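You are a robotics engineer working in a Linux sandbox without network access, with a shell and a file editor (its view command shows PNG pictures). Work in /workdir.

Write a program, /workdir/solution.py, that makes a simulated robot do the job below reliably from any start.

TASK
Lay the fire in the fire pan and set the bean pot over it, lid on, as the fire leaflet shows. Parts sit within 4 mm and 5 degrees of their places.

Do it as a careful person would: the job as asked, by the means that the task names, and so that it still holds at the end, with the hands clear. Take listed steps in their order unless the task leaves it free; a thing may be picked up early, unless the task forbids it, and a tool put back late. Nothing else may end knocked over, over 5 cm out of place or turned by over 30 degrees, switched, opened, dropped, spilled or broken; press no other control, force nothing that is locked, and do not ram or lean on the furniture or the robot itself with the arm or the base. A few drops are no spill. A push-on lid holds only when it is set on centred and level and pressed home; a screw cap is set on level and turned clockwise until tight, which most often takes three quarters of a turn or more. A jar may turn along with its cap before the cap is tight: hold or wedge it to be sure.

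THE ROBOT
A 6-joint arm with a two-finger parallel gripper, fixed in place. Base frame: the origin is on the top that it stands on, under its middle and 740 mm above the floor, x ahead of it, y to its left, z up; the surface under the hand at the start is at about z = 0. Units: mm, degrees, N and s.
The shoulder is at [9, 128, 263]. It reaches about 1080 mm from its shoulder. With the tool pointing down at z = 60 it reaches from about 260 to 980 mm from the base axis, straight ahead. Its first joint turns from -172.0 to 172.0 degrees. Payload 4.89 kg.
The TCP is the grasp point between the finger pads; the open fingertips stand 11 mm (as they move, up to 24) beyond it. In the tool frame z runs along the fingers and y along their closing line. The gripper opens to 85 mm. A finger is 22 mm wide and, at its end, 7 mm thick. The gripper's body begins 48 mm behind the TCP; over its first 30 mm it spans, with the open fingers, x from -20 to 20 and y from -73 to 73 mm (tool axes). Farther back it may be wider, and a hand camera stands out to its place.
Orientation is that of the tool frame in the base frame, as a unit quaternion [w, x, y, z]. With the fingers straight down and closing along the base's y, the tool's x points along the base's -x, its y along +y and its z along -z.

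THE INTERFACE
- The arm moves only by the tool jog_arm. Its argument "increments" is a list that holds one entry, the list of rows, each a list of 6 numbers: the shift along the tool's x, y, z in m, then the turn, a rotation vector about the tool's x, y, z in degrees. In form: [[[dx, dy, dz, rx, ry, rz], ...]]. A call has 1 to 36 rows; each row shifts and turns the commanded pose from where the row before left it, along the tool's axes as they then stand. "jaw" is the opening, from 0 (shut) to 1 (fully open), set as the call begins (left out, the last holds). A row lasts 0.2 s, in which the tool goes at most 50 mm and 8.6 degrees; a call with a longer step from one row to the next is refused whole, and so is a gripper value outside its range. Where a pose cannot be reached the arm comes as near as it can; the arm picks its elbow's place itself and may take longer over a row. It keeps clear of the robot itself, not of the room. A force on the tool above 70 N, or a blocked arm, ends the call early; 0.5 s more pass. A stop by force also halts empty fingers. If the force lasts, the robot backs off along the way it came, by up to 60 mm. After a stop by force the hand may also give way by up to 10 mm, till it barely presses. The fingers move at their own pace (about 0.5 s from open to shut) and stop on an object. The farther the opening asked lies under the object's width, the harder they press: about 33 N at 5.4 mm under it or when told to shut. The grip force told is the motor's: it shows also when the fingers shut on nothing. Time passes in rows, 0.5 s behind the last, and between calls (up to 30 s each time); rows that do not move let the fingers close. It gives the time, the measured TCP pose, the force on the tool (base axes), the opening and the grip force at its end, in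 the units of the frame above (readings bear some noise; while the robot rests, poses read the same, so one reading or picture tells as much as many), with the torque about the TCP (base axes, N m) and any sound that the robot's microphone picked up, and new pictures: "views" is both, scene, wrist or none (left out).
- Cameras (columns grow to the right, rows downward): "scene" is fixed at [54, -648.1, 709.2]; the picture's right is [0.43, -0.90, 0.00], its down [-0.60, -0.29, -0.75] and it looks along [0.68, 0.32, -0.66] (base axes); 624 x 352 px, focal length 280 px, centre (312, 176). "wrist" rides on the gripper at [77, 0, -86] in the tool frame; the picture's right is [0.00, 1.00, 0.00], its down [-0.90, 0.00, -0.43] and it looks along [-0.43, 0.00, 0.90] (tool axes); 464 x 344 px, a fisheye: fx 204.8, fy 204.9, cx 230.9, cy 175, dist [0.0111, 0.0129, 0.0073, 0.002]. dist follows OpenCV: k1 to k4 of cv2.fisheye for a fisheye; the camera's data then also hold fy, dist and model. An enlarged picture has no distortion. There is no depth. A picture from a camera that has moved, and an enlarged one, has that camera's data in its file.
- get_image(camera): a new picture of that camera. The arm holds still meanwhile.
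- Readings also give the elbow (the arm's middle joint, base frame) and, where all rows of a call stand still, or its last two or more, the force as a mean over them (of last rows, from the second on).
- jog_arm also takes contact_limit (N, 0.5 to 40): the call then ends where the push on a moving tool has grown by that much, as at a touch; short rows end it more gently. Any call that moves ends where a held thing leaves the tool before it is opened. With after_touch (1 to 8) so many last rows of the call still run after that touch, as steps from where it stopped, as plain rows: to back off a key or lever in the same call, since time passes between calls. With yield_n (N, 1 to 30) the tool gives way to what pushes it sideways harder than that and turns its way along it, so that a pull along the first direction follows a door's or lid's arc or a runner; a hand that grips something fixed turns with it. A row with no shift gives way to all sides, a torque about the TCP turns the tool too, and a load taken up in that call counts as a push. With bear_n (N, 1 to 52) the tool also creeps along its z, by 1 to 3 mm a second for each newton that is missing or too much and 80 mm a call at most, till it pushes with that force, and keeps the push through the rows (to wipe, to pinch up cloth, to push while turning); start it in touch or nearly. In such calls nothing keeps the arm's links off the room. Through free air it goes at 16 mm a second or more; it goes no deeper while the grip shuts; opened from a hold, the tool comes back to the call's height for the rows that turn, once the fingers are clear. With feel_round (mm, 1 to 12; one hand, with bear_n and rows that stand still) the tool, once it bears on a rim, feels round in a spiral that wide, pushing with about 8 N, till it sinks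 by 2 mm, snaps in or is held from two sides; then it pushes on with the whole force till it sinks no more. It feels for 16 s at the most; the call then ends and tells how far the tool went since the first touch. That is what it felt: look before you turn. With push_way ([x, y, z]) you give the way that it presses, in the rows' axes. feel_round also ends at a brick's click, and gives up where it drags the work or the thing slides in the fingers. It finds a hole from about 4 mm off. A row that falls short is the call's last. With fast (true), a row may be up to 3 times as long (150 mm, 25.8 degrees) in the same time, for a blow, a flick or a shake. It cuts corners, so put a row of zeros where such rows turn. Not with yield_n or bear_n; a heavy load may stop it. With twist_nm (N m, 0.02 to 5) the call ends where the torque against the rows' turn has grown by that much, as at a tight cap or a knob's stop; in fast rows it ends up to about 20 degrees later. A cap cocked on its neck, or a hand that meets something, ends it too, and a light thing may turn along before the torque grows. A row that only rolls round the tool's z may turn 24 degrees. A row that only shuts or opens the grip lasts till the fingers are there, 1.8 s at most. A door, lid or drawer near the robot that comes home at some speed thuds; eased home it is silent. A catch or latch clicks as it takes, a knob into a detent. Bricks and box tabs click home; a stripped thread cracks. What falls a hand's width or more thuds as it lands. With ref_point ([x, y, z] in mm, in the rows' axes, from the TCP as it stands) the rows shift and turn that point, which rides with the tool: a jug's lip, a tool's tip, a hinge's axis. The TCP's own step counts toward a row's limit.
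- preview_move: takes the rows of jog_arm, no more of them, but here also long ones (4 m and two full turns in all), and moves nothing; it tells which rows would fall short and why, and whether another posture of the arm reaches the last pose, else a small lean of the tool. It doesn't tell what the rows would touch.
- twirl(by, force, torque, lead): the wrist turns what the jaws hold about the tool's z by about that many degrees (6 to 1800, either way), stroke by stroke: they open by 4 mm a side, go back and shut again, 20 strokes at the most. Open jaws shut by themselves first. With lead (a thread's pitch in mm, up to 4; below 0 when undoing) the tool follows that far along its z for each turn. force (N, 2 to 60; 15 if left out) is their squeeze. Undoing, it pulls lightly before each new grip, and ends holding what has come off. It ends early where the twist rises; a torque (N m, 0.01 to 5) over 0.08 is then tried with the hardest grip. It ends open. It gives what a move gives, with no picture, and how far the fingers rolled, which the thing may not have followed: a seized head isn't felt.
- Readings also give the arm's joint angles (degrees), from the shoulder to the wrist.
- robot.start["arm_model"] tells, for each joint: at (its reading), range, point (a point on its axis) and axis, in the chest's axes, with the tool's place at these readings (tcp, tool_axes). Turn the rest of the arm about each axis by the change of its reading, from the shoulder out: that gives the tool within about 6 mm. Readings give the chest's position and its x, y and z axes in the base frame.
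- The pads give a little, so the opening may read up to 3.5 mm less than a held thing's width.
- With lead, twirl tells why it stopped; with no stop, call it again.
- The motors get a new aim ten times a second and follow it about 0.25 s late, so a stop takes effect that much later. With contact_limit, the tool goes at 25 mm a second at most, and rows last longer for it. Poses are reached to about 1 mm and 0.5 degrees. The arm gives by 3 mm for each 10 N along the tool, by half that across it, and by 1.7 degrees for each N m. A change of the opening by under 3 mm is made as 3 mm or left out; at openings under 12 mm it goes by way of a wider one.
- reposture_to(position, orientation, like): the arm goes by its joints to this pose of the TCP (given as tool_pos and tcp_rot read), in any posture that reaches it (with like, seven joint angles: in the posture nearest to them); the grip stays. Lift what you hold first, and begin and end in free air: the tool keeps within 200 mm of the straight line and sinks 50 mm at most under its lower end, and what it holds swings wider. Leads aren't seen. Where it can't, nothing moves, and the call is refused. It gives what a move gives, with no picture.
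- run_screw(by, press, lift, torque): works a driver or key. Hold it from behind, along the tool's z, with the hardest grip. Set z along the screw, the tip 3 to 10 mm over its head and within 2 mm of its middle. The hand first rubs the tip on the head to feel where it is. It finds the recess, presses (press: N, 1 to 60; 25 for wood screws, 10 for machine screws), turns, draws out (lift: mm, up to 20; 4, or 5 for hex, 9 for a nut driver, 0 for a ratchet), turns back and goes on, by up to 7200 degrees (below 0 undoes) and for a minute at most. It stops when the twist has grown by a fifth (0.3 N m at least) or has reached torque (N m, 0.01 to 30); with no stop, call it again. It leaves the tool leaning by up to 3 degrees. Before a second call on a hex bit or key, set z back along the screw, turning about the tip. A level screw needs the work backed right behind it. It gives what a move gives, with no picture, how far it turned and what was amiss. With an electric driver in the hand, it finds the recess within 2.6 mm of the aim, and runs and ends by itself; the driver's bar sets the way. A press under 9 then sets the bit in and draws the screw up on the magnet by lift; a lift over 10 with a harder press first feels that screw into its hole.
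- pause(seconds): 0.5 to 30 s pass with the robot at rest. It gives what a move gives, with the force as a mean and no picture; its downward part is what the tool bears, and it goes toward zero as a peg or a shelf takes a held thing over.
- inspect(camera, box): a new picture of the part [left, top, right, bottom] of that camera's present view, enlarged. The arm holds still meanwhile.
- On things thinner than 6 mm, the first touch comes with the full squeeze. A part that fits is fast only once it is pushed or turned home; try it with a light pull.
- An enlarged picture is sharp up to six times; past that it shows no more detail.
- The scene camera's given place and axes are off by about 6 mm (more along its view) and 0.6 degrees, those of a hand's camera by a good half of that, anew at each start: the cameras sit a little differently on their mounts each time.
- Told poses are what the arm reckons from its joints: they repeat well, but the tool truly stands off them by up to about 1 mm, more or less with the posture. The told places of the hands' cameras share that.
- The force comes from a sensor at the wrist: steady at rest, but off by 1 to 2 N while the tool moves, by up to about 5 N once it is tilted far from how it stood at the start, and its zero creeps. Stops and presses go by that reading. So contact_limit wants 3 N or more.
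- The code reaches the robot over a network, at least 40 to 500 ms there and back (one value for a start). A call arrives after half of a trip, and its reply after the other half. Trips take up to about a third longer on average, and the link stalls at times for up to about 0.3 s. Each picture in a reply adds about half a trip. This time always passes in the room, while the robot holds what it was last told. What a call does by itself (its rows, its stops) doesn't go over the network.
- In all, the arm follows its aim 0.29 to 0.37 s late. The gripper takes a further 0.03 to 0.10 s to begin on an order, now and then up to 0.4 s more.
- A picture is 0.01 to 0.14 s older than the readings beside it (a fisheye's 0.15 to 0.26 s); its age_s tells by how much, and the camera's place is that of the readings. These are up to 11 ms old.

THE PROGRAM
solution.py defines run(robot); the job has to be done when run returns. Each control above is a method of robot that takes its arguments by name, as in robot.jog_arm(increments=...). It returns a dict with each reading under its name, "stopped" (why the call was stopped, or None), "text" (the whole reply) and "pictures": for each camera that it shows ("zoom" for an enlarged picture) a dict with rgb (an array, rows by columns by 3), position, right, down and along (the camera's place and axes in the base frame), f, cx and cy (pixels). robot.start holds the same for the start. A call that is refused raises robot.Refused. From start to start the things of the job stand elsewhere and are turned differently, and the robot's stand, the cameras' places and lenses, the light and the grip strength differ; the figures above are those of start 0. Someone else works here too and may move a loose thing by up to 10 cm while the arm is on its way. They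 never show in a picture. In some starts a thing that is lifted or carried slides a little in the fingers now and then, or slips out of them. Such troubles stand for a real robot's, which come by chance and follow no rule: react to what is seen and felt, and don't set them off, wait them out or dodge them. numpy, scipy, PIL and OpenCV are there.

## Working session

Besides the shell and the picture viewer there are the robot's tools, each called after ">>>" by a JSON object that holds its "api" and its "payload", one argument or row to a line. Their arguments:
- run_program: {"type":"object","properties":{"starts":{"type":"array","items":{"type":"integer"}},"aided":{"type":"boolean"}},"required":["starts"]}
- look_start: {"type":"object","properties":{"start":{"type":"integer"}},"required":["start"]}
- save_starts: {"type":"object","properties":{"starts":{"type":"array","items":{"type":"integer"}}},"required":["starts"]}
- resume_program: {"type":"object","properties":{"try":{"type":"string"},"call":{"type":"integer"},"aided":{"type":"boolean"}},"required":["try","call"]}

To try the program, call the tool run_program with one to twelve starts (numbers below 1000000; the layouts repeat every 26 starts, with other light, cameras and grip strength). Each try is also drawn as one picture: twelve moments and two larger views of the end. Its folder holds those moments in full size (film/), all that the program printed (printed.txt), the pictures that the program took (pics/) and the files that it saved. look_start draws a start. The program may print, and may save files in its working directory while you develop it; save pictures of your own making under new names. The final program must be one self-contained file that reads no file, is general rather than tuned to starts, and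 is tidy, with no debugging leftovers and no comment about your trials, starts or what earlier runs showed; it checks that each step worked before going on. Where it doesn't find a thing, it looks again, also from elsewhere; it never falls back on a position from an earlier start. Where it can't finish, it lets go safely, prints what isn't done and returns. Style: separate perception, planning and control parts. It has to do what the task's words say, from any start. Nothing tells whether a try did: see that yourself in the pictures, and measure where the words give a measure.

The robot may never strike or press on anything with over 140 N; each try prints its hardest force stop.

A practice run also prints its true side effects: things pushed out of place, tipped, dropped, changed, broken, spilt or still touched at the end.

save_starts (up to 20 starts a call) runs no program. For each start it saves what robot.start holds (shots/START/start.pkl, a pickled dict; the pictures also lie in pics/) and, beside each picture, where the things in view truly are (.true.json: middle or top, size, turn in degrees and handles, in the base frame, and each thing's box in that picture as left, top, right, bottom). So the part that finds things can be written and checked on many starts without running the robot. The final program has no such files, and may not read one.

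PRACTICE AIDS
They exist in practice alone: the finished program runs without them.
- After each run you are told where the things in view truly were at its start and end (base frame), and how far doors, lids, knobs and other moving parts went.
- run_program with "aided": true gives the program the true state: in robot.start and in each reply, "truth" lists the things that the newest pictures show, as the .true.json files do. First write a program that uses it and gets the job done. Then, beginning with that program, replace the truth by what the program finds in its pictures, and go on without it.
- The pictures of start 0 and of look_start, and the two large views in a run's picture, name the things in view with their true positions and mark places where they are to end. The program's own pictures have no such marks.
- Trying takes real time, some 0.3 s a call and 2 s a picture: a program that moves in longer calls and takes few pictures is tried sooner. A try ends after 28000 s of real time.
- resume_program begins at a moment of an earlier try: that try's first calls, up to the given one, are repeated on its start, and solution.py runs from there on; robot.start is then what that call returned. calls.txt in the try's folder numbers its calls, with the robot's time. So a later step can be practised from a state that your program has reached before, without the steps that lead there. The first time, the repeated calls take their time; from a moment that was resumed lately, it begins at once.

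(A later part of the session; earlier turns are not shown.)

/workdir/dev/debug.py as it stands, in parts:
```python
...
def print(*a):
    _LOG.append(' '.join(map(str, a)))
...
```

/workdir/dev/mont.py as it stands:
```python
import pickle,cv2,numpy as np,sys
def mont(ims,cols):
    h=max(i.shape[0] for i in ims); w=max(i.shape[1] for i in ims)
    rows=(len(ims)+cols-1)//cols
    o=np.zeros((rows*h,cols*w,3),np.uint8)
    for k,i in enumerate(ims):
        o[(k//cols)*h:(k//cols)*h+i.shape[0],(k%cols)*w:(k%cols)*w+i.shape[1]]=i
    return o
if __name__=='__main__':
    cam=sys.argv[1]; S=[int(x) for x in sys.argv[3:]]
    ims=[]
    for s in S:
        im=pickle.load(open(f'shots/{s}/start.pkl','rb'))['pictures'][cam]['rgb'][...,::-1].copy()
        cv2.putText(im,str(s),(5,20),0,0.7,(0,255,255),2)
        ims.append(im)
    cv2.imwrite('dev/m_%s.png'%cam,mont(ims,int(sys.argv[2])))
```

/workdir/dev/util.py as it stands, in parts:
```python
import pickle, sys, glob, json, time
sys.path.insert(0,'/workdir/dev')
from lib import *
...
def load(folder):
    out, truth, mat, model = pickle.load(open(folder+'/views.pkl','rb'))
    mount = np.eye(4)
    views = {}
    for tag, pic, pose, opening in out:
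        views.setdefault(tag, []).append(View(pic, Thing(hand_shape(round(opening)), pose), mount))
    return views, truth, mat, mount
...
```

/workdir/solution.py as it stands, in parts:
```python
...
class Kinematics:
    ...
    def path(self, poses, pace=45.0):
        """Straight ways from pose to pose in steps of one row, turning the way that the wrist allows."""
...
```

>>> {"api": "run_program", "payload": {
  "starts": [78,79,80,81,82,83,84,85,86,87]
}}

```text
start 78: the program ran to its end; ended at 649 s after 561 calls; force stops 0; side effects: none; picture: runs/038_start78/film.png
truly, at the start (base frame, mm): fire grate middle [800.0, 143.0, 18.0], turned 0.0 degrees; fire starter middle [364.0, -65.0, 27.0], turned 86.0 degrees; kindling stick middle [594.0, -77.0, 21.0], turned -48.0 degrees; kindling stick middle [483.0, -71.0, 21.0], turned 88.0 degrees; kindling stick middle [790.0, 10.0, 21.0], turned 0.0 degrees; kindling stick middle [733.0, -39.0, 21.0], turned 170.0 degrees; kindling stick middle [790.0, -88.0, 21.0], turned 0.0 degrees; kindling stick middle [1018.0, 49.0, 21.0], turned 12.0 degrees; kindling stick middle [947.0, -39.0, 21.0], turned 0.0 degrees; kindling stick middle [947.0, -88.0, 21.0], turned 0.0 degrees; steel leg middle [430.0, 33.0, 76.0], turned 0.0 degrees; steel leg middle [430.0, 88.0, 76.0], turned 0.0 degrees; steel leg middle [430.0, 143.0, 76.0], turned 0.0 degrees; steel leg middle [430.0, 198.0, 76.0], turned 0.0 degrees; pot ring middle [280.0, 123.0, 25.0], turned 0.0 degrees; blue bean pot middle [976.0, 202.0, 40.0], turned 120.0 degrees
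truly, at the end (base frame, mm): fire grate middle [595.0, 113.0, 22.0], turned 0.0 degrees; fire starter middle [595.0, 113.0, 42.0], turned 90.0 degrees; kindling stick middle [595.0, 153.0, 36.0], turned 0.0 degrees; kindling stick middle [555.0, 113.0, 54.0], turned 90.0 degrees; kindling stick middle [636.0, 114.0, 54.0], turned 90.0 degrees; kindling stick middle [595.0, 73.0, 36.0], turned 180.0 degrees; kindling stick middle [596.0, 73.0, 72.0], turned 0.0 degrees; kindling stick middle [555.0, 113.0, 90.0], turned 90.0 degrees; kindling stick middle [596.0, 154.0, 72.0], turned 0.0 degrees; kindling stick middle [636.0, 114.0, 90.0], turned 90.0 degrees; steel leg middle [678.0, 31.0, 80.0], turned 15.0 degrees; steel leg middle [678.0, 196.0, 80.0], turned 15.0 degrees; steel leg middle [512.0, 197.0, 80.0], turned 0.0 degrees; steel leg middle [512.0, 31.0, 80.0], turned -15.0 degrees; pot ring middle [595.0, 114.0, 130.0], turned 0.0 degrees; blue bean pot middle [595.0, 114.0, 162.0], turned 90.0 degrees
The fire is laid and the pot stands over it, lid on.

start 79: the program ran to its end; ended at 624 s after 548 calls; force stops 0; side effects: none; picture: runs/038_start79/film.png
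truly, at the start (base frame, mm): fire grate middle [750.0, 193.0, 18.0], turned 0.0 degrees; fire starter middle [509.0, -89.0, 15.0], turned -6.0 degrees; kindling stick middle [521.0, 22.0, 21.0], turned -177.0 degrees; kindling stick middle [419.0, -58.0, 21.0], turned 168.0 degrees; kindling stick middle [740.0, 60.0, 21.0], turned 0.0 degrees; kindling stick middle [891.0, 129.0, 21.0], turned 13.0 degrees; kindling stick middle [740.0, -38.0, 21.0], turned 0.0 degrees; kindling stick middle [945.0, 50.0, 21.0], turned 174.0 degrees; kindling stick middle [897.0, 11.0, 21.0], turned 0.0 degrees; kindling stick middle [897.0, -38.0, 21.0], turned 0.0 degrees; steel leg middle [380.0, 83.0, 76.0], turned 0.0 degrees; steel leg middle [380.0, 138.0, 76.0], turned 0.0 degrees; steel leg middle [380.0, 193.0, 76.0], turned 0.0 degrees; steel leg middle [380.0, 248.0, 76.0], turned 0.0 degrees; pot ring middle [230.0, 173.0, 25.0], turned 0.0 degrees; blue bean pot middle [902.0, 249.0, 40.0], turned -1.0 degrees
truly, at the end (base frame, mm): fire grate middle [545.0, 163.0, 22.0], turned 0.0 degrees; fire starter middle [544.0, 163.0, 42.0], turned 0.0 degrees; kindling stick middle [545.0, 202.0, 36.0], turned -180.0 degrees; kindling stick middle [505.0, 163.0, 54.0], turned -90.0 degrees; kindling stick middle [545.0, 122.0, 36.0], turned 0.0 degrees; kindling stick middle [545.0, 122.0, 72.0], turned 0.0 degrees; kindling stick middle [585.0, 163.0, 54.0], turned 90.0 degrees; kindling stick middle [505.0, 163.0, 90.0], turned -90.0 degrees; kindling stick middle [545.0, 202.0, 72.0], turned 0.0 degrees; kindling stick middle [585.0, 163.0, 90.0], turned 90.0 degrees; steel leg middle [628.0, 80.0, 80.0], turned 0.0 degrees; steel leg middle [628.0, 246.0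, 80.0], turned 16.0 degrees; steel leg middle [462.0, 246.0, 80.0], turned 16.0 degrees; steel leg middle [462.0, 80.0, 80.0], turned -29.0 degrees; pot ring middle [545.0, 163.0, 130.0], turned 0.0 degrees; blue bean pot middle [545.0, 164.0, 162.0], turned -89.0 degrees
The fire is laid and the pot stands over it, lid on.

start 80: the program ran to its end; ended at 639 s after 567 calls; force stops 0; side effects: none; picture: runs/038_start80/film.png
truly, at the start (base frame, mm): fire grate middle [800.0, -157.0, 18.0], turned 0.0 degrees; fire starter middle [450.0, -321.0, 27.0], turned -108.0 degrees; kindling stick middle [595.0, -339.0, 21.0], turned 0.0 degrees; kindling stick middle [595.0, -388.0, 21.0], turned 0.0 degrees; kindling stick middle [701.0, -369.0, 21.0], turned 95.0 degrees; kindling stick middle [790.0, -339.0, 21.0], turned 0.0 degrees; kindling stick middle [790.0, -388.0, 21.0], turned 0.0 degrees; kindling stick middle [947.0, -290.0, 21.0], turned 0.0 degrees; kindling stick middle [947.0, -339.0, 21.0], turned 0.0 degrees; kindling stick middle [928.0, -250.0, 21.0], turned 5.0 degrees; steel leg middle [430.0, -267.0, 76.0], turned 0.0 degrees; steel leg middle [430.0, -212.0, 76.0], turned 0.0 degrees; steel leg middle [430.0, -157.0, 76.0], turned 0.0 degrees; steel leg middle [430.0, -102.0, 76.0], turned 0.0 degrees; pot ring middle [280.0, -177.0, 25.0], turned 0.0 degrees; blue bean pot middle [955.0, -98.0, 40.0], turned -73.0 degrees
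truly, at the end (base frame, mm): fire grate middle [595.0, -188.0, 22.0], turned 0.0 degrees; fire starter middle [595.0, -187.0, 42.0], turned -90.0 degrees; kindling stick middle [595.0, -148.0, 36.0], turned 0.0 degrees; kindling stick middle [596.0, -228.0, 36.0], turned 0.0 degrees; kindling stick middle [555.0, -188.0, 54.0], turned 91.0 degrees; kindling stick middle [636.0, -189.0, 54.0], turned -90.0 degrees; kindling stick middle [596.0, -229.0, 72.0], turned 1.0 degrees; kindling stick middle [635.0, -188.0, 90.0], turned -89.0 degrees; kindling stick middle [555.0, -188.0, 90.0], turned -90.0 degrees; kindling stick middle [595.0, -148.0, 72.0], turned 1.0 degrees; steel leg middle [678.0, -269.0, 80.0], turned 15.0 degrees; steel leg middle [678.0, -104.0, 80.0], turned 30.0 degrees; steel leg middle [512.0, -104.0, 80.0], turned 7.0 degrees; steel leg middle [512.0, -270.0, 80.0], turned -15.0 degrees; pot ring middle [595.0, -188.0, 130.0], turned 0.0 degrees; blue bean pot middle [596.0, -188.0, 162.0], turned -90.0 degrees
The fire is laid and the pot stands over it, lid on.

start 81: the simulator could not run this start; take another

start 82: the program ran to its end; ended at 897 s after 563 calls; force stops 0; side effects: none; picture: runs/038_start82/film.png
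truly, at the start (base frame, mm): fire grate middle [750.0, 93.0, 18.0], turned 0.0 degrees; fire starter middle [304.0, -85.0, 27.0], turned -6.0 degrees; kindling stick middle [474.0, -85.0, 21.0], turned -177.0 degrees; kindling stick middle [470.0, -160.0, 21.0], turned -174.0 degrees; kindling stick middle [740.0, -40.0, 21.0], turned 0.0 degrees; kindling stick middle [740.0, -89.0, 21.0], turned 0.0 degrees; kindling stick middle [740.0, -138.0, 21.0], turned 0.0 degrees; kindling stick middle [897.0, -40.0, 21.0], turned 0.0 degrees; kindling stick middle [956.0, 20.0, 21.0], turned -9.0 degrees; kindling stick middle [897.0, -138.0, 21.0], turned 0.0 degrees; steel leg middle [380.0, -17.0, 76.0], turned 0.0 degrees; steel leg middle [380.0, 38.0, 76.0], turned 0.0 degrees; steel leg middle [380.0, 93.0, 76.0], turned 0.0 degrees; steel leg middle [380.0, 148.0, 76.0], turned 0.0 degrees; pot ring middle [230.0, 73.0, 25.0], turned 0.0 degrees; blue bean pot middle [904.0, 155.0, 40.0], turned 156.0 degrees
truly, at the end (base frame, mm): fire grate middle [545.0, 63.0, 22.0], turned 0.0 degrees; fire starter middle [544.0, 63.0, 42.0], turned 0.0 degrees; kindling stick middle [546.0, 102.0, 36.0], turned -180.0 degrees; kindling stick middle [505.0, 62.0, 54.0], turned 90.0 degrees; kindling stick middle [547.0, 23.0, 36.0], turned 0.0 degrees; kindling stick middle [585.0, 63.0, 54.0], turned -90.0 degrees; kindling stick middle [546.0, 23.0, 72.0], turned 0.0 degrees; kindling stick middle [546.0, 103.0, 72.0], turned 0.0 degrees; kindling stick middle [505.0, 63.0, 90.0], turned -90.0 degrees; kindling stick middle [586.0, 63.0, 90.0], turned 90.0 degrees; steel leg middle [628.0, -20.0, 80.0], turned 15.0 degrees; steel leg middle [629.0, 146.0, 80.0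], turned 30.0 degrees; steel leg middle [462.0, 146.0, 80.0], turned 0.0 degrees; steel leg middle [463.0, -20.0, 80.0], turned -29.0 degrees; pot ring middle [546.0, 64.0, 130.0], turned 0.0 degrees; blue bean pot middle [545.0, 64.0, 162.0], turned 90.0 degrees
The fire is laid and the pot stands over it, lid on.

start 83: the program ran to its end; ended at 883 s after 716 calls; force stops 0; side effects: none; picture: runs/038_start83/film.png
truly, at the start (base frame, mm): fire grate middle [667.0, -465.0, 18.0], turned -45.0 degrees; fire starter middle [318.0, -498.0, 22.0], turned -74.0 degrees; kindling stick middle [197.0, -382.0, 9.0], turned 135.0 degrees; kindling stick middle [383.0, -455.0, 21.0], turned 118.0 degrees; kindling stick middle [566.0, -552.0, 21.0], turned -45.0 degrees; kindling stick middle [531.0, -586.0, 21.0], turned -45.0 degrees; kindling stick middle [474.0, -661.0, 9.0], turned 137.0 degrees; kindling stick middle [677.0, -663.0, 21.0], turned -45.0 degrees; kindling stick middle [642.0, -697.0, 21.0], turned -45.0 degrees; kindling stick middle [607.0, -732.0, 21.0], turned -45.0 degrees; steel leg middle [327.0, -281.0, 76.0], turned -45.0 degrees; steel leg middle [366.0, -242.0, 76.0], turned -45.0 degrees; steel leg middle [405.0, -203.0, 76.0], turned -45.0 degrees; steel leg middle [444.0, -164.0, 76.0], turned -45.0 degrees; pot ring middle [285.0, -111.0, 25.0], turned -45.0 degrees; blue bean pot middle [812.0, -561.0, 40.0], turned -171.0 degrees
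truly, at the end (base frame, mm): fire grate middle [501.0, -340.0, 22.0], turned -45.0 degrees; fire starter middle [500.0, -341.0, 42.0], turned -45.0 degrees; kindling stick middle [529.0, -369.0, 90.0], turned -135.0 degrees; kindling stick middle [528.0, -313.0, 36.0], turned 135.0 degrees; kindling stick middle [472.0, -369.0, 36.0], turned -45.0 degrees; kindling stick middle [472.0, -312.0, 54.0], turned -135.0 degrees; kindling stick middle [472.0, -313.0, 90.0], turned -135.0 degrees; kindling stick middle [529.0, -368.0, 54.0], turned -135.0 degrees; kindling stick middle [472.0, -369.0, 72.0], turned -45.0 degrees; kindling stick middle [528.0, -313.0, 72.0], turned -45.0 degrees; steel leg middle [501.0, -458.0, 80.0], turned -30.0 degrees; steel leg middle [618.0, -341.0, 80.0], turned -30.0 degrees; steel leg middle [501.0, -224.0, 80.0], turned -45.0 degrees; steel leg middle [384.0, -341.0, 80.0], turned -60.0 degrees; pot ring middle [501.0, -340.0, 130.0], turned -45.0 degrees; blue bean pot middle [500.0, -341.0, 162.0], turned -136.0 degrees
The fire is laid and the pot stands over it, lid on.

start 84: the program ran to its end; ended at 745 s after 559 calls; force stops 0; side effects: none; picture: runs/038_start84/film.png
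truly, at the start (base frame, mm): fire grate middle [750.0, 93.0, 18.0], turned 0.0 degrees; fire starter middle [368.0, -141.0, 27.0], turned 93.0 degrees; kindling stick middle [545.0, -89.0, 21.0], turned 0.0 degrees; kindling stick middle [545.0, -138.0, 21.0], turned 0.0 degrees; kindling stick middle [740.0, -40.0, 21.0], turned 0.0 degrees; kindling stick middle [939.0, 26.0, 21.0], turned 14.0 degrees; kindling stick middle [740.0, -138.0, 21.0], turned 0.0 degrees; kindling stick middle [923.0, -36.0, 21.0], turned 171.0 degrees; kindling stick middle [915.0, -99.0, 21.0], turned 180.0 degrees; kindling stick middle [954.0, -185.0, 9.0], turned -9.0 degrees; steel leg middle [380.0, -17.0, 76.0], turned 0.0 degrees; steel leg middle [380.0, 38.0, 76.0], turned 0.0 degrees; steel leg middle [380.0, 93.0, 76.0], turned 0.0 degrees; steel leg middle [380.0, 148.0, 76.0], turned 0.0 degrees; pot ring middle [230.0, 73.0, 25.0], turned 0.0 degrees; blue bean pot middle [906.0, 176.0, 40.0], turned 36.0 degrees
truly, at the end (base frame, mm): fire grate middle [545.0, 63.0, 22.0], turned 0.0 degrees; fire starter middle [545.0, 62.0, 42.0], turned 90.0 degrees; kindling stick middle [545.0, 102.0, 36.0], turned 0.0 degrees; kindling stick middle [546.0, 21.0, 36.0], turned 0.0 degrees; kindling stick middle [505.0, 62.0, 54.0], turned -90.0 degrees; kindling stick middle [545.0, 102.0, 72.0], turned 0.0 degrees; kindling stick middle [586.0, 62.0, 54.0], turned -90.0 degrees; kindling stick middle [545.0, 21.0, 72.0], turned 180.0 degrees; kindling stick middle [586.0, 62.0, 90.0], turned -90.0 degrees; kindling stick middle [505.0, 61.0, 90.0], turned -90.0 degrees; steel leg middle [628.0, -20.0, 80.0], turned 15.0 degrees; steel leg middle [628.0, 145.0, 80.0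], turned 30.0 degrees; steel leg middle [462.0, 146.0, 80.0], turned 0.0 degrees; steel leg middle [462.0, -21.0, 80.0], turned -30.0 degrees; pot ring middle [545.0, 62.0, 130.0], turned 0.0 degrees; blue bean pot middle [545.0, 61.0, 162.0], turned 89.0 degrees
The fire is laid and the pot stands over it, lid on.

start 85: the program ran to its end; ended at 899 s after 558 calls; force stops 0; side effects: none; picture: runs/038_start85/film.png
truly, at the start (base frame, mm): fire grate middle [800.0, 193.0, 18.0], turned 0.0 degrees; fire starter middle [370.0, -97.0, 15.0], turned 152.0 degrees; kindling stick middle [561.0, -41.0, 21.0], turned -27.0 degrees; kindling stick middle [419.0, -2.0, 21.0], turned 12.0 degrees; kindling stick middle [957.0, 66.0, 21.0], turned 179.0 degrees; kindling stick middle [790.0, 11.0, 21.0], turned 0.0 degrees; kindling stick middle [777.0, -86.0, 9.0], turned 174.0 degrees; kindling stick middle [687.0, -19.0, 21.0], turned 89.0 degrees; kindling stick middle [947.0, 11.0, 21.0], turned 0.0 degrees; kindling stick middle [942.0, -54.0, 21.0], turned -156.0 degrees; steel leg middle [430.0, 83.0, 76.0], turned 0.0 degrees; steel leg middle [430.0, 138.0, 76.0], turned 0.0 degrees; steel leg middle [430.0, 193.0, 76.0], turned 0.0 degrees; steel leg middle [430.0, 248.0, 76.0], turned 0.0 degrees; pot ring middle [280.0, 173.0, 25.0], turned 0.0 degrees; blue bean pot middle [945.0, 217.0, 40.0], turned -18.0 degrees
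truly, at the end (base frame, mm): fire grate middle [595.0, 163.0, 22.0], turned 0.0 degrees; fire starter middle [596.0, 162.0, 42.0], turned -90.0 degrees; kindling stick middle [597.0, 123.0, 36.0], turned 0.0 degrees; kindling stick middle [555.0, 164.0, 54.0], turned 90.0 degrees; kindling stick middle [596.0, 203.0, 72.0], turned -180.0 degrees; kindling stick middle [636.0, 164.0, 54.0], turned 90.0 degrees; kindling stick middle [596.0, 124.0, 72.0], turned 180.0 degrees; kindling stick middle [596.0, 202.0, 36.0], turned 180.0 degrees; kindling stick middle [636.0, 163.0, 90.0], turned 90.0 degrees; kindling stick middle [555.0, 164.0, 90.0], turned -90.0 degrees; steel leg middle [678.0, 80.0, 80.0], turned 0.0 degrees; steel leg middle [678.0, 245.0, 80.0], turned -1.0 degrees; steel leg middle [512.0, 245.0, 80.0], turned 15.0 degrees; steel leg middle [512.0, 80.0, 80.0], turned -30.0 degrees; pot ring middle [595.0, 162.0, 130.0], turned 0.0 degrees; blue bean pot middle [596.0, 164.0, 162.0], turned -89.0 degrees
The fire is laid and the pot stands over it, lid on.

start 86: the program ran to its end; ended at 714 s after 549 calls; force stops 0; side effects: none; picture: runs/038_start86/film.png
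truly, at the start (base frame, mm): fire grate middle [667.0, -465.0, 18.0], turned -45.0 degrees; fire starter middle [173.0, -327.0, 27.0], turned -178.0 degrees; kindling stick middle [356.0, -414.0, 21.0], turned 136.0 degrees; kindling stick middle [267.0, -372.0, 21.0], turned -132.0 degrees; kindling stick middle [566.0, -552.0, 21.0], turned -45.0 degrees; kindling stick middle [389.0, -513.0, 21.0], turned -50.0 degrees; kindling stick middle [501.0, -606.0, 21.0], turned -77.0 degrees; kindling stick middle [677.0, -663.0, 21.0], turned -45.0 degrees; kindling stick middle [642.0, -697.0, 21.0], turned -45.0 degrees; kindling stick middle [599.0, -779.0, 9.0], turned 140.0 degrees; steel leg middle [327.0, -281.0, 76.0], turned -45.0 degrees; steel leg middle [366.0, -242.0, 76.0], turned -45.0 degrees; steel leg middle [405.0, -203.0, 76.0], turned -45.0 degrees; steel leg middle [444.0, -164.0, 76.0], turned -45.0 degrees; pot ring middle [285.0, -111.0, 25.0], turned -45.0 degrees; blue bean pot middle [817.0, -547.0, 40.0], turned 162.0 degrees
truly, at the end (base frame, mm): fire grate middle [501.0, -341.0, 22.0], turned -45.0 degrees; fire starter middle [500.0, -340.0, 42.0], turned -135.0 degrees; kindling stick middle [528.0, -312.0, 36.0], turned 135.0 degrees; kindling stick middle [529.0, -369.0, 54.0], turned -135.0 degrees; kindling stick middle [472.0, -312.0, 54.0], turned -135.0 degrees; kindling stick middle [472.0, -369.0, 36.0], turned -45.0 degrees; kindling stick middle [472.0, -370.0, 72.0], turned -45.0 degrees; kindling stick middle [530.0, -313.0, 72.0], turned -45.0 degrees; kindling stick middle [530.0, -369.0, 90.0], turned 45.0 degrees; kindling stick middle [472.0, -312.0, 90.0], turned -135.0 degrees; steel leg middle [500.0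, -459.0, 80.0], turned -30.0 degrees; steel leg middle [618.0, -341.0, 80.0], turned -30.0 degrees; steel leg middle [500.0, -224.0, 80.0], turned -45.0 degrees; steel leg middle [384.0, -341.0, 80.0], turned -60.0 degrees; pot ring middle [500.0, -342.0, 130.0], turned -45.0 degrees; blue bean pot middle [499.0, -341.0, 162.0], turned -136.0 degrees
The fire is laid and the pot stands over it, lid on.

start 87: the program ran to its end; ended at 630 s after 529 calls; force stops 0; side effects: none; picture: runs/038_start87/film.png
truly, at the start (base frame, mm): fire grate middle [800.0, 193.0, 18.0], turned 0.0 degrees; fire starter middle [390.0, -52.0, 27.0], turned -169.0 degrees; kindling stick middle [525.0, -50.0, 21.0], turned 135.0 degrees; kindling stick middle [654.0, -53.0, 21.0], turned -156.0 degrees; kindling stick middle [790.0, 60.0, 21.0], turned 0.0 degrees; kindling stick middle [790.0, 11.0, 21.0], turned 0.0 degrees; kindling stick middle [790.0, -38.0, 21.0], turned 0.0 degrees; kindling stick middle [956.0, 57.0, 21.0], turned 165.0 degrees; kindling stick middle [947.0, 11.0, 21.0], turned 0.0 degrees; kindling stick middle [947.0, -38.0, 21.0], turned 0.0 degrees; steel leg middle [430.0, 83.0, 76.0], turned 0.0 degrees; steel leg middle [430.0, 138.0, 76.0], turned 0.0 degrees; steel leg middle [430.0, 193.0, 76.0], turned 0.0 degrees; steel leg middle [430.0, 248.0, 76.0], turned 0.0 degrees; pot ring middle [280.0, 173.0, 25.0], turned 0.0 degrees; blue bean pot middle [971.0, 258.0, 40.0], turned 16.0 degrees
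truly, at the end (base frame, mm): fire grate middle [594.0, 163.0, 22.0], turned 0.0 degrees; fire starter middle [595.0, 163.0, 42.0], turned 180.0 degrees; kindling stick middle [555.0, 163.0, 54.0], turned 90.0 degrees; kindling stick middle [596.0, 123.0, 36.0], turned 180.0 degrees; kindling stick middle [595.0, 203.0, 36.0], turned 0.0 degrees; kindling stick middle [635.0, 163.0, 54.0], turned -90.0 degrees; kindling stick middle [596.0, 122.0, 72.0], turned 0.0 degrees; kindling stick middle [596.0, 202.0, 72.0], turned 180.0 degrees; kindling stick middle [635.0, 163.0, 90.0], turned 90.0 degrees; kindling stick middle [556.0, 163.0, 90.0], turned 90.0 degrees; steel leg middle [678.0, 79.0, 80.0], turned 0.0 degrees; steel leg middle [678.0, 245.0, 80.0], turned 15.0 degrees; steel leg middle [512.0, 245.0, 80.0], turned 15.0 degrees; steel leg middle [512.0, 79.0, 80.0], turned -30.0 degrees; pot ring middle [595.0, 162.0, 130.0], turned 0.0 degrees; blue bean pot middle [594.0, 163.0, 162.0], turned 92.0 degrees
The fire is laid and the pot stands over it, lid on.
```

>>> {"api": "run_program", "payload": {
  "starts": [88,89,90]
}}

```text
start 88: the program ran to its end; ended at 592 s after 532 calls; force stops 0; side effects: none; picture: runs/039_start88/film.png
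truly, at the start (base frame, mm): fire grate middle [800.0, 193.0, 18.0], turned 0.0 degrees; fire starter middle [420.0, 21.0, 27.0], turned -131.0 degrees; kindling stick middle [595.0, 11.0, 21.0], turned 0.0 degrees; kindling stick middle [487.0, -58.0, 21.0], turned 10.0 degrees; kindling stick middle [790.0, 60.0, 21.0], turned 0.0 degrees; kindling stick middle [797.0, -11.0, 21.0], turned -177.0 degrees; kindling stick middle [787.0, -74.0, 17.0], turned 167.0 degrees; kindling stick middle [947.0, 60.0, 21.0], turned 0.0 degrees; kindling stick middle [947.0, 11.0, 21.0], turned 0.0 degrees; kindling stick middle [947.0, -38.0, 21.0], turned 0.0 degrees; steel leg middle [430.0, 83.0, 76.0], turned 0.0 degrees; steel leg middle [430.0, 138.0, 76.0], turned 0.0 degrees; steel leg middle [430.0, 193.0, 76.0], turned 0.0 degrees; steel leg middle [430.0, 248.0, 76.0], turned 0.0 degrees; pot ring middle [280.0, 173.0, 25.0], turned 0.0 degrees; blue bean pot middle [970.0, 189.0, 40.0], turned -37.0 degrees
truly, at the end (base frame, mm): fire grate middle [594.0, 163.0, 22.0], turned 0.0 degrees; fire starter middle [594.0, 163.0, 42.0], turned -90.0 degrees; kindling stick middle [595.0, 204.0, 36.0], turned 0.0 degrees; kindling stick middle [555.0, 163.0, 54.0], turned 90.0 degrees; kindling stick middle [595.0, 123.0, 36.0], turned 0.0 degrees; kindling stick middle [635.0, 164.0, 54.0], turned -90.0 degrees; kindling stick middle [595.0, 123.0, 72.0], turned -180.0 degrees; kindling stick middle [595.0, 202.0, 72.0], turned 0.0 degrees; kindling stick middle [635.0, 163.0, 90.0], turned 90.0 degrees; kindling stick middle [554.0, 162.0, 90.0], turned 90.0 degrees; steel leg middle [678.0, 79.0, 80.0], turned 1.0 degrees; steel leg middle [678.0, 246.0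, 80.0], turned 16.0 degrees; steel leg middle [512.0, 246.0, 80.0], turned 15.0 degrees; steel leg middle [512.0, 79.0, 80.0], turned -29.0 degrees; pot ring middle [595.0, 162.0, 130.0], turned 0.0 degrees; blue bean pot middle [594.0, 163.0, 162.0], turned -89.0 degrees
The fire is laid and the pot stands over it, lid on.

start 89: the program ran to its end; ended at 753 s after 595 calls; force stops 0; side effects: none; picture: runs/039_start89/film.png
truly, at the start (base frame, mm): fire grate middle [800.0, 193.0, 18.0], turned 0.0 degrees; fire starter middle [385.0, -86.0, 15.0], turned -25.0 degrees; kindling stick middle [595.0, 11.0, 21.0], turned 0.0 degrees; kindling stick middle [645.0, -88.0, 9.0], turned -8.0 degrees; kindling stick middle [775.0, 72.0, 21.0], turned 150.0 degrees; kindling stick middle [790.0, 11.0, 21.0], turned 0.0 degrees; kindling stick middle [790.0, -38.0, 21.0], turned 0.0 degrees; kindling stick middle [947.0, 60.0, 21.0], turned 0.0 degrees; kindling stick middle [947.0, 11.0, 21.0], turned 0.0 degrees; kindling stick middle [947.0, -38.0, 21.0], turned 0.0 degrees; steel leg middle [430.0, 83.0, 76.0], turned 0.0 degrees; steel leg middle [430.0, 138.0, 76.0], turned 0.0 degrees; steel leg middle [430.0, 193.0, 76.0], turned 0.0 degrees; steel leg middle [430.0, 248.0, 76.0], turned 0.0 degrees; pot ring middle [280.0, 173.0, 25.0], turned 0.0 degrees; blue bean pot middle [931.0, 209.0, 40.0], turned 2.0 degrees
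truly, at the end (base frame, mm): fire grate middle [595.0, 163.0, 22.0], turned 0.0 degrees; fire starter middle [595.0, 163.0, 42.0], turned 90.0 degrees; kindling stick middle [596.0, 202.0, 36.0], turned 0.0 degrees; kindling stick middle [635.0, 163.0, 54.0], turned 90.0 degrees; kindling stick middle [596.0, 122.0, 36.0], turned -180.0 degrees; kindling stick middle [556.0, 163.0, 54.0], turned 90.0 degrees; kindling stick middle [596.0, 122.0, 72.0], turned 0.0 degrees; kindling stick middle [595.0, 202.0, 72.0], turned 0.0 degrees; kindling stick middle [636.0, 163.0, 90.0], turned 90.0 degrees; kindling stick middle [555.0, 163.0, 90.0], turned 90.0 degrees; steel leg middle [678.0, 80.0, 80.0], turned 0.0 degrees; steel leg middle [678.0, 247.0, 80.0], turned 15.0 degrees; steel leg middle [512.0, 247.0, 80.0], turned 15.0 degrees; steel leg middle [512.0, 80.0, 80.0], turned -29.0 degrees; pot ring middle [595.0, 163.0, 130.0], turned 0.0 degrees; blue bean pot middle [596.0, 164.0, 162.0], turned -90.0 degrees
The fire is laid and the pot stands over it, lid on.

start 90: the program ran to its end; ended at 818 s after 529 calls; force stops 0; side effects: none; picture: runs/039_start90/film.png
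truly, at the start (base frame, mm): fire grate middle [750.0, 193.0, 18.0], turned 0.0 degrees; fire starter middle [412.0, -89.0, 15.0], turned -172.0 degrees; kindling stick middle [545.0, 11.0, 21.0], turned 0.0 degrees; kindling stick middle [545.0, -38.0, 21.0], turned 0.0 degrees; kindling stick middle [740.0, 60.0, 21.0], turned 0.0 degrees; kindling stick middle [740.0, 11.0, 21.0], turned 0.0 degrees; kindling stick middle [697.0, -54.0, 21.0], turned -175.0 degrees; kindling stick middle [923.0, 71.0, 21.0], turned -158.0 degrees; kindling stick middle [939.0, 10.0, 21.0], turned 1.0 degrees; kindling stick middle [897.0, -38.0, 21.0], turned 0.0 degrees; steel leg middle [380.0, 83.0, 76.0], turned 0.0 degrees; steel leg middle [380.0, 138.0, 76.0], turned 0.0 degrees; steel leg middle [380.0, 193.0, 76.0], turned 0.0 degrees; steel leg middle [380.0, 248.0, 76.0], turned 0.0 degrees; pot ring middle [230.0, 173.0, 25.0], turned 0.0 degrees; blue bean pot middle [900.0, 183.0, 40.0], turned 0.0 degrees
truly, at the end (base frame, mm): fire grate middle [544.0, 163.0, 22.0], turned 0.0 degrees; fire starter middle [545.0, 163.0, 42.0], turned -90.0 degrees; kindling stick middle [546.0, 203.0, 36.0], turned 0.0 degrees; kindling stick middle [545.0, 123.0, 36.0], turned 0.0 degrees; kindling stick middle [505.0, 164.0, 54.0], turned 90.0 degrees; kindling stick middle [585.0, 164.0, 54.0], turned 90.0 degrees; kindling stick middle [545.0, 124.0, 72.0], turned 180.0 degrees; kindling stick middle [546.0, 204.0, 72.0], turned 180.0 degrees; kindling stick middle [505.0, 164.0, 90.0], turned 89.0 degrees; kindling stick middle [585.0, 164.0, 90.0], turned 90.0 degrees; steel leg middle [628.0, 80.0, 80.0], turned 0.0 degrees; steel leg middle [628.0, 246.0,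 80.0], turned 15.0 degrees; steel leg middle [462.0, 246.0, 80.0], turned 15.0 degrees; steel leg middle [462.0, 80.0, 80.0], turned -30.0 degrees; pot ring middle [544.0, 163.0, 130.0], turned -1.0 degrees; blue bean pot middle [546.0, 165.0, 162.0], turned -89.0 degrees
The fire is laid and the pot stands over it, lid on.
```

```bash
cd /workdir; ls runs | tail -14; ls runs/038_start78 runs/038_start81 2>&1 | head -30; ls runs/038_start78/pics | tail -12; tail -5 runs/038_start78/calls.txt | cut -c1-200
```

```text
037_start76
037_start77
038_start78
038_start79
038_start80
038_start82
038_start83
038_start84
038_start85
038_start86
038_start87
039_start88
039_start89
039_start90
ls: cannot access 'runs/038_start81': No such file or directory
runs/038_start78:
calls.txt
film
film.png
pics
printed.txt
solution.py
589_zoom.json
589_zoom.png
593_zoom.json
593_zoom.png
597_zoom.json
597_zoom.png
601_zoom.json
601_zoom.png
605_zoom.json
605_zoom.png
608_zoom.json
608_zoom.png
557 642.3 s pause
558 642.4 s inspect
559 643.3 s jog_arm
560 648.4 s pause
561 648.5 s inspect
```

```bash
cd /workdir && python - <<'E'
import sys,glob,cv2
sys.path.insert(0,'dev')
from mont import mont
ims=[]
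for d in sorted(glob.glob('runs/03[89]_start*')):
    f=sorted(glob.glob(d+'/pics/*_zoom.png'))[-1]
    im=cv2.imread(f); im=cv2.resize(im,None,fx=0.9,fy=0.9,interpolation=cv2.INTER_AREA)
    cv2.putText(im,d[-7:],(5,16),0,0.55,(0,255,255),2); ims.append(im)
cv2.imwrite('pics/ends.png',mont(ims,3))
E
cat runs/038_start83/printed.txt; cut -d' ' -f4- runs/038_start83/calls.txt | sort | uniq -c; ls runs/038_start83/film; diff solution.py runs/039_start90/solution.py && diff solution.py runs/038_start78/solution.py && echo same
```

```text
The fire is laid and the pot stands over it, lid on.
    173 inspect
    267 jog_arm
    175 pause
    101 preview_move
00_0s.png
01_37s.png
02_79s.png
03_118s.png
04_164s.png
05_204s.png
06_287s.png
07_357s.png
08_494s.png
09_677s.png
10_754s.png
11_883s.png
same
```

View /workdir/pics/ends.png

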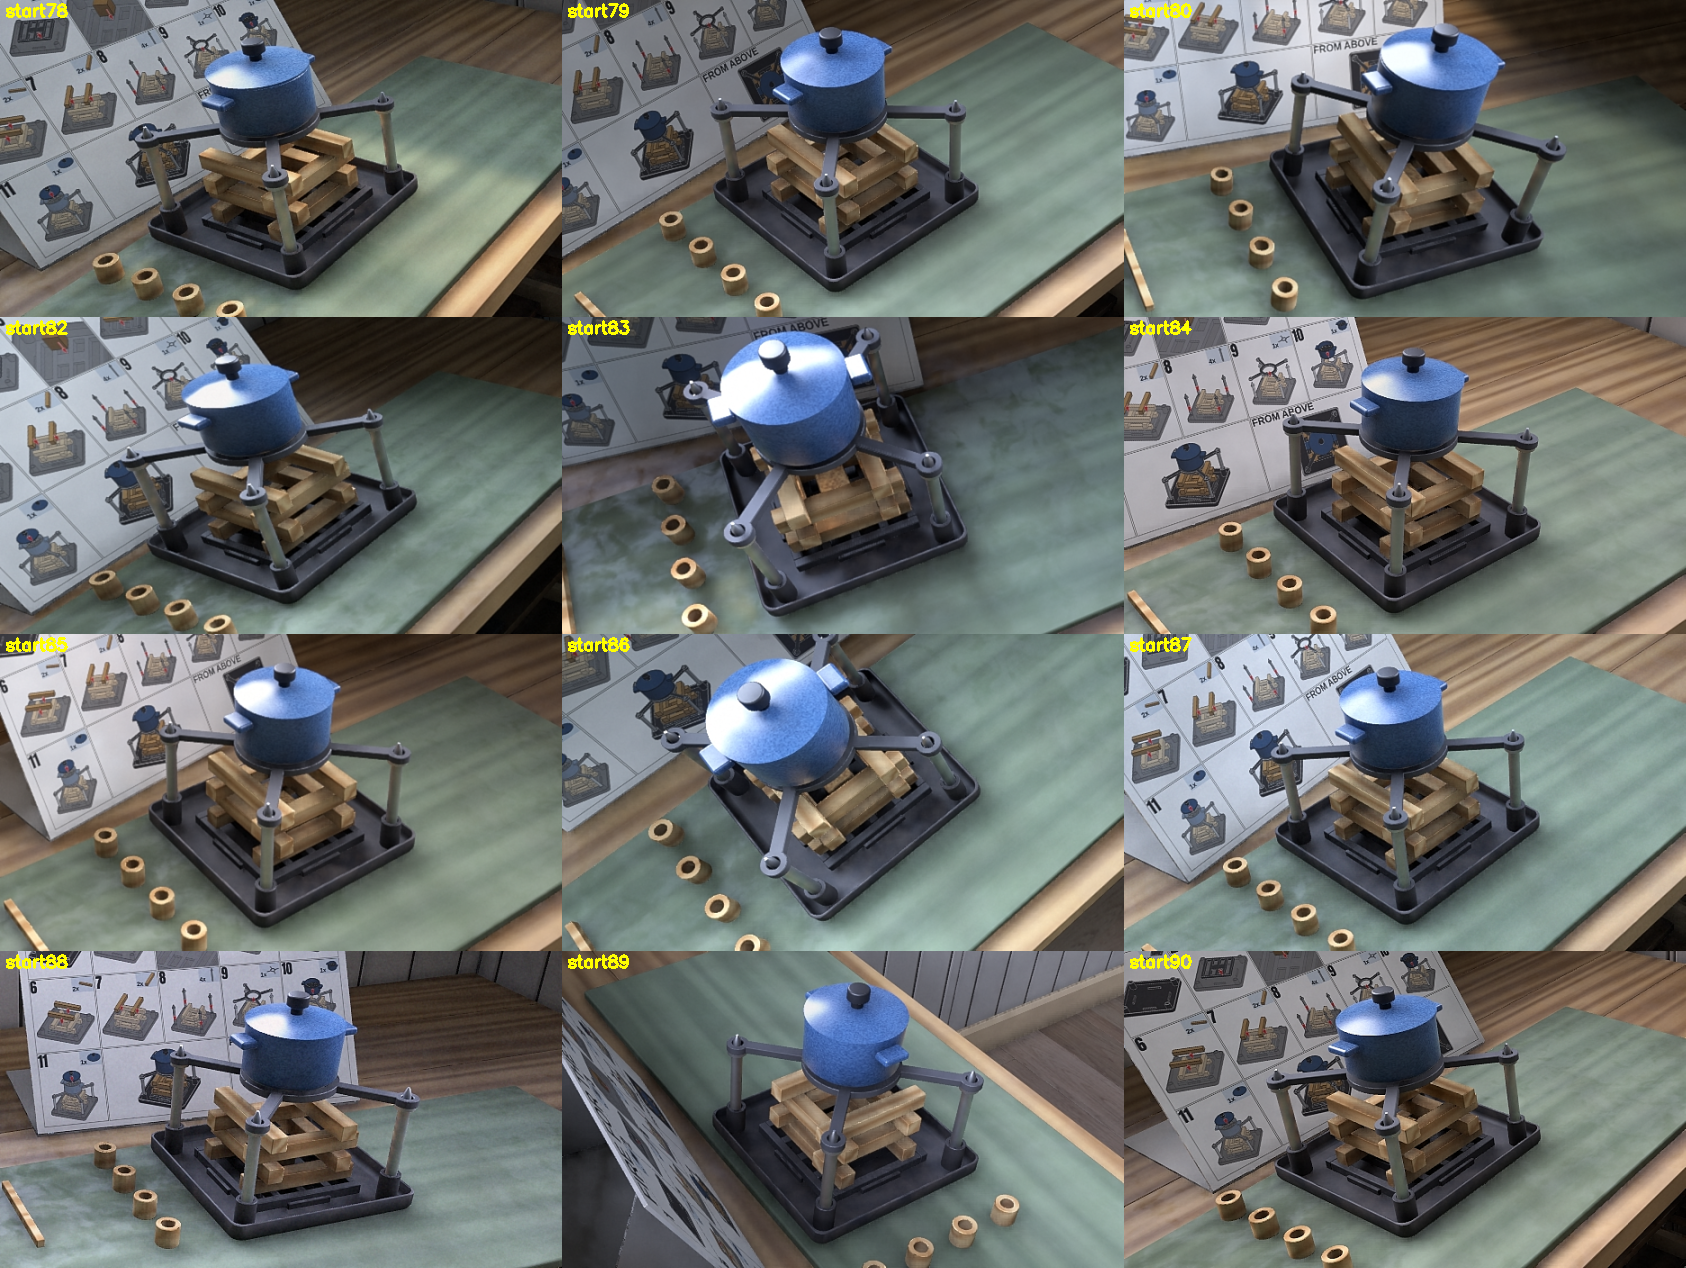

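```bash
cd /workdir && cat runs/038_start83/pics/0[0-9]*_zoom.json | head -c 600; echo; python - <<'E'
import glob,json,re
for d in sorted(glob.glob('runs/03[89]_start*')):
    fs=sorted(glob.glob(d+'/pics/*.json'), key=lambda f:int(f.split('/')[-1].split('_')[0]))
    sc=json.load(open(d+'/pics/000_scene.json')); sc=sc.get('camera',sc)
    s='';ids=[]
    for f in fs[2:]:
        j=json.load(open(f)); j=j.get('camera',j) if isinstance(j.get('camera'),dict) else j
        p=j['position']
        s+='S' if sum(abs(a-b) for a,b in zip(p,sc['position']))<1 else 'w'
        ids.append(int(f.split('/')[-1].split('_')[0]))
    print(d[-7:], len(s), ' '.join(str(len(x)) if x else '-' for x in s.split('S')))
E
```

```text
{"position": [227.0, -182.3, 410.1], "right": [0.7197, 0.6943, 0.0008], "down": [0.6273, -0.6508, 0.4278], "along": [0.2976, -0.3074, -0.9039], "f": 248.5, "cx": 231.6, "cy": 339.9, "age_s": 0.18}{"position": [358.8, -319.3, 410.4], "right": [0.7198, 0.6942, 0.0009], "down": [0.6272, -0.6509, 0.4278], "along": [0.2975, -0.3073, -0.9039], "f": 248.5, "cx": 231.6, "cy": 339.9, "age_s": 0.165}{"position": [491.1, -455.7, 409.7], "right": [0.7201, 0.6939, 0.0008], "down": [0.627, -0.6511, 0.4278], "along": [0.2974, -0.3076, -0.9039], "f": 248.5, "cx": 231.6, "cy": 339.9, "age_s": 0.166}{"position"
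start78 140 8 2 - 5 - 5 - 5 - 5 - 5 - 5 - 5 - 5 - 5 - 5 - 5 - 5 - 5 - 5 - 5 - 5 6 - 7 -
start79 136 8 2 - 5 2 - 5 - 5 - 5 - 5 - 5 - 5 - 5 - 5 - 5 - 5 - 5 - 5 - 5 - 5 - 5 - 7 -
start80 141 8 2 - 5 - 5 - 5 - 5 - 5 - 5 - 5 - 5 - 5 - 5 - 5 - 6 - 5 - 5 - 5 - 5 - 5 - 7 -
start82 140 8 2 - 5 - 5 6 - 5 - 5 - 5 - 5 - 5 - 5 - 5 - 5 - 5 - 5 - 5 - 5 - 5 - 5 - 7 -
start83 173 8 2 - 5 - 5 - 5 - 5 - 7 - 5 - 5 - 5 2 - 6 6 - 5 2 - 5 - 5 - 5 - 5 - 5 - 5 - 6 - 5 - 7 8 -
start84 139 8 2 - 5 - 5 - 5 - 5 - 11 - 5 - 5 - 5 - 5 - 5 - 5 - 5 - 5 - 5 - 5 - 5 - 7 -
start85 140 8 2 - 5 - 5 - 5 - 5 - 5 - 5 - 5 - 5 - 5 - 5 6 - 5 - 5 - 5 - 5 - 5 - 5 - 7 -
start86 134 8 2 - 4 - 5 - 5 - 5 - 5 - 5 - 5 - 5 - 4 2 - 5 - 5 - 5 - 5 - 5 - 5 - 5 - 7 -
start87 133 8 2 - 5 - 5 - 5 - 5 - 5 - 5 - 5 - 5 - 5 - 5 - 5 - 5 - 5 - 5 - 5 - 5 - 7 -
start88 134 9 2 - 5 - 5 - 5 - 5 - 5 - 5 - 5 - 5 - 5 - 5 - 5 - 5 - 5 - 5 - 5 - 5 - 7 -
start89 147 8 2 - 5 - 5 - 5 - 5 - 5 - 5 - 11 - 5 - 5 - 6 - 5 - 5 - 5 - 5 - 5 - 5 - 5 - 7 -
start90 133 8 2 - 5 - 5 - 5 - 5 - 5 - 5 - 5 - 5 - 5 - 5 - 5 - 5 - 5 - 5 - 5 - 5 - 7 -
```

```bash
cd /workdir && cat > dev/episodes.py <<'E'
import glob,json,sys,cv2
sys.path.insert(0,'/workdir/dev')
from mont import mont
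def seq(d):
    fs=sorted(glob.glob(d+'/pics/*.json'), key=lambda f:int(f.split('/')[-1].split('_')[0]))[2:]
    sc=json.load(open(d+'/pics/000_scene.json'))
    return [(f[:-5]+'.png', sum(abs(a-b) for a,b in zip(json.load(open(f))['position'],sc['position']))<1) for f in fs]
def groups(d):
    g=[[]]
    for f,s in seq(d):
        if s: g[-1].append(f); g.append([])
        else: g[-1].append(f)
    return g
def tile(f,tag):
    im=cv2.imread(f); h,w=im.shape[:2]; k=min(300/w,225/h); im=cv2.resize(im,None,fx=k,fy=k,interpolation=cv2.INTER_AREA)
    im=cv2.copyMakeBorder(im,0,225-im.shape[0],0,300-im.shape[1],0)
    cv2.putText(im,tag+' '+f.split('/')[-1][:3],(4,14),0,0.5,(0,255,255),1); return im
if __name__=='__main__':
    ims=[]
    for spec in sys.argv[2:]:
        n,a,b=spec.split(':'); d=glob.glob(f'/workdir/runs/03[89]_start{n}')[0]
        fs=[f for f,s in seq(d)][int(a):int(b)]
        ims+= [tile(f,n) for f in fs]
        while len(ims)%7: ims.append(ims[-1]*0)
    cv2.imwrite(sys.argv[1],mont(ims,7))
E
python - <<'E'
import sys,glob; sys.path.insert(0,'dev')
from episodes import *
for d in sorted(glob.glob('runs/03[89]_start*')):
    i=0; out=[]
    for g in groups(d):
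        if len(g)>1: out.append(f"{i}:{len(g)-1}")
        i+=len(g)
    print(d[-2:], ' '.join(out))
E
```

```text
78 0:8 9:2 13:5 20:5 27:5 34:5 41:5 48:5 55:5 62:5 69:5 76:5 83:5 90:5 97:5 104:5 111:5 118:5 124:6 132:7
79 0:8 9:2 13:5 19:2 23:5 30:5 37:5 44:5 51:5 58:5 65:5 72:5 79:5 86:5 93:5 100:5 107:5 114:5 121:5 128:7
80 0:8 9:2 13:5 20:5 27:5 34:5 41:5 48:5 55:5 62:5 69:5 76:5 83:5 90:6 98:5 105:5 112:5 119:5 126:5 133:7
82 0:8 9:2 13:5 20:5 26:6 34:5 41:5 48:5 55:5 62:5 69:5 76:5 83:5 90:5 97:5 104:5 111:5 118:5 125:5 132:7
83 0:8 9:2 13:5 20:5 27:5 34:5 41:7 50:5 57:5 64:5 70:2 74:6 81:6 89:5 95:2 99:5 106:5 113:5 120:5 127:5 134:5 141:6 149:5 156:7 164:8
84 0:8 9:2 13:5 20:5 27:5 34:5 41:11 54:5 61:5 68:5 75:5 82:5 89:5 96:5 103:5 110:5 117:5 124:5 131:7
85 0:8 9:2 13:5 20:5 27:5 34:5 41:5 48:5 55:5 62:5 69:5 76:5 82:6 90:5 97:5 104:5 111:5 118:5 125:5 132:7
86 0:8 9:2 13:4 19:5 26:5 33:5 40:5 47:5 54:5 61:5 68:4 73:2 77:5 84:5 91:5 98:5 105:5 112:5 119:5 126:7
87 0:8 9:2 13:5 20:5 27:5 34:5 41:5 48:5 55:5 62:5 69:5 76:5 83:5 90:5 97:5 104:5 111:5 118:5 125:7
88 0:9 10:2 14:5 21:5 28:5 35:5 42:5 49:5 56:5 63:5 70:5 77:5 84:5 91:5 98:5 105:5 112:5 119:5 126:7
89 0:8 9:2 13:5 20:5 27:5 34:5 41:5 48:5 55:11 68:5 75:5 82:6 90:5 97:5 104:5 111:5 118:5 125:5 132:5 139:7
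90 0:8 9:2 13:5 20:5 27:5 34:5 41:5 48:5 55:5 62:5 69:5 76:5 83:5 90:5 97:5 104:5 111:5 118:5 125:7
```

```bash
cd /workdir && python dev/episodes.py pics/ep1.png 78:122:129 79:16:23 80:89:96 82:24:31 84:44:51 85:80:87 86:70:77 && python dev/episodes.py pics/ep2.png 83:43:50 83:67:95 83:140:147 83:156:173 && python dev/episodes.py pics/ep3.png 89:48:90
```

```text
(no output)
```

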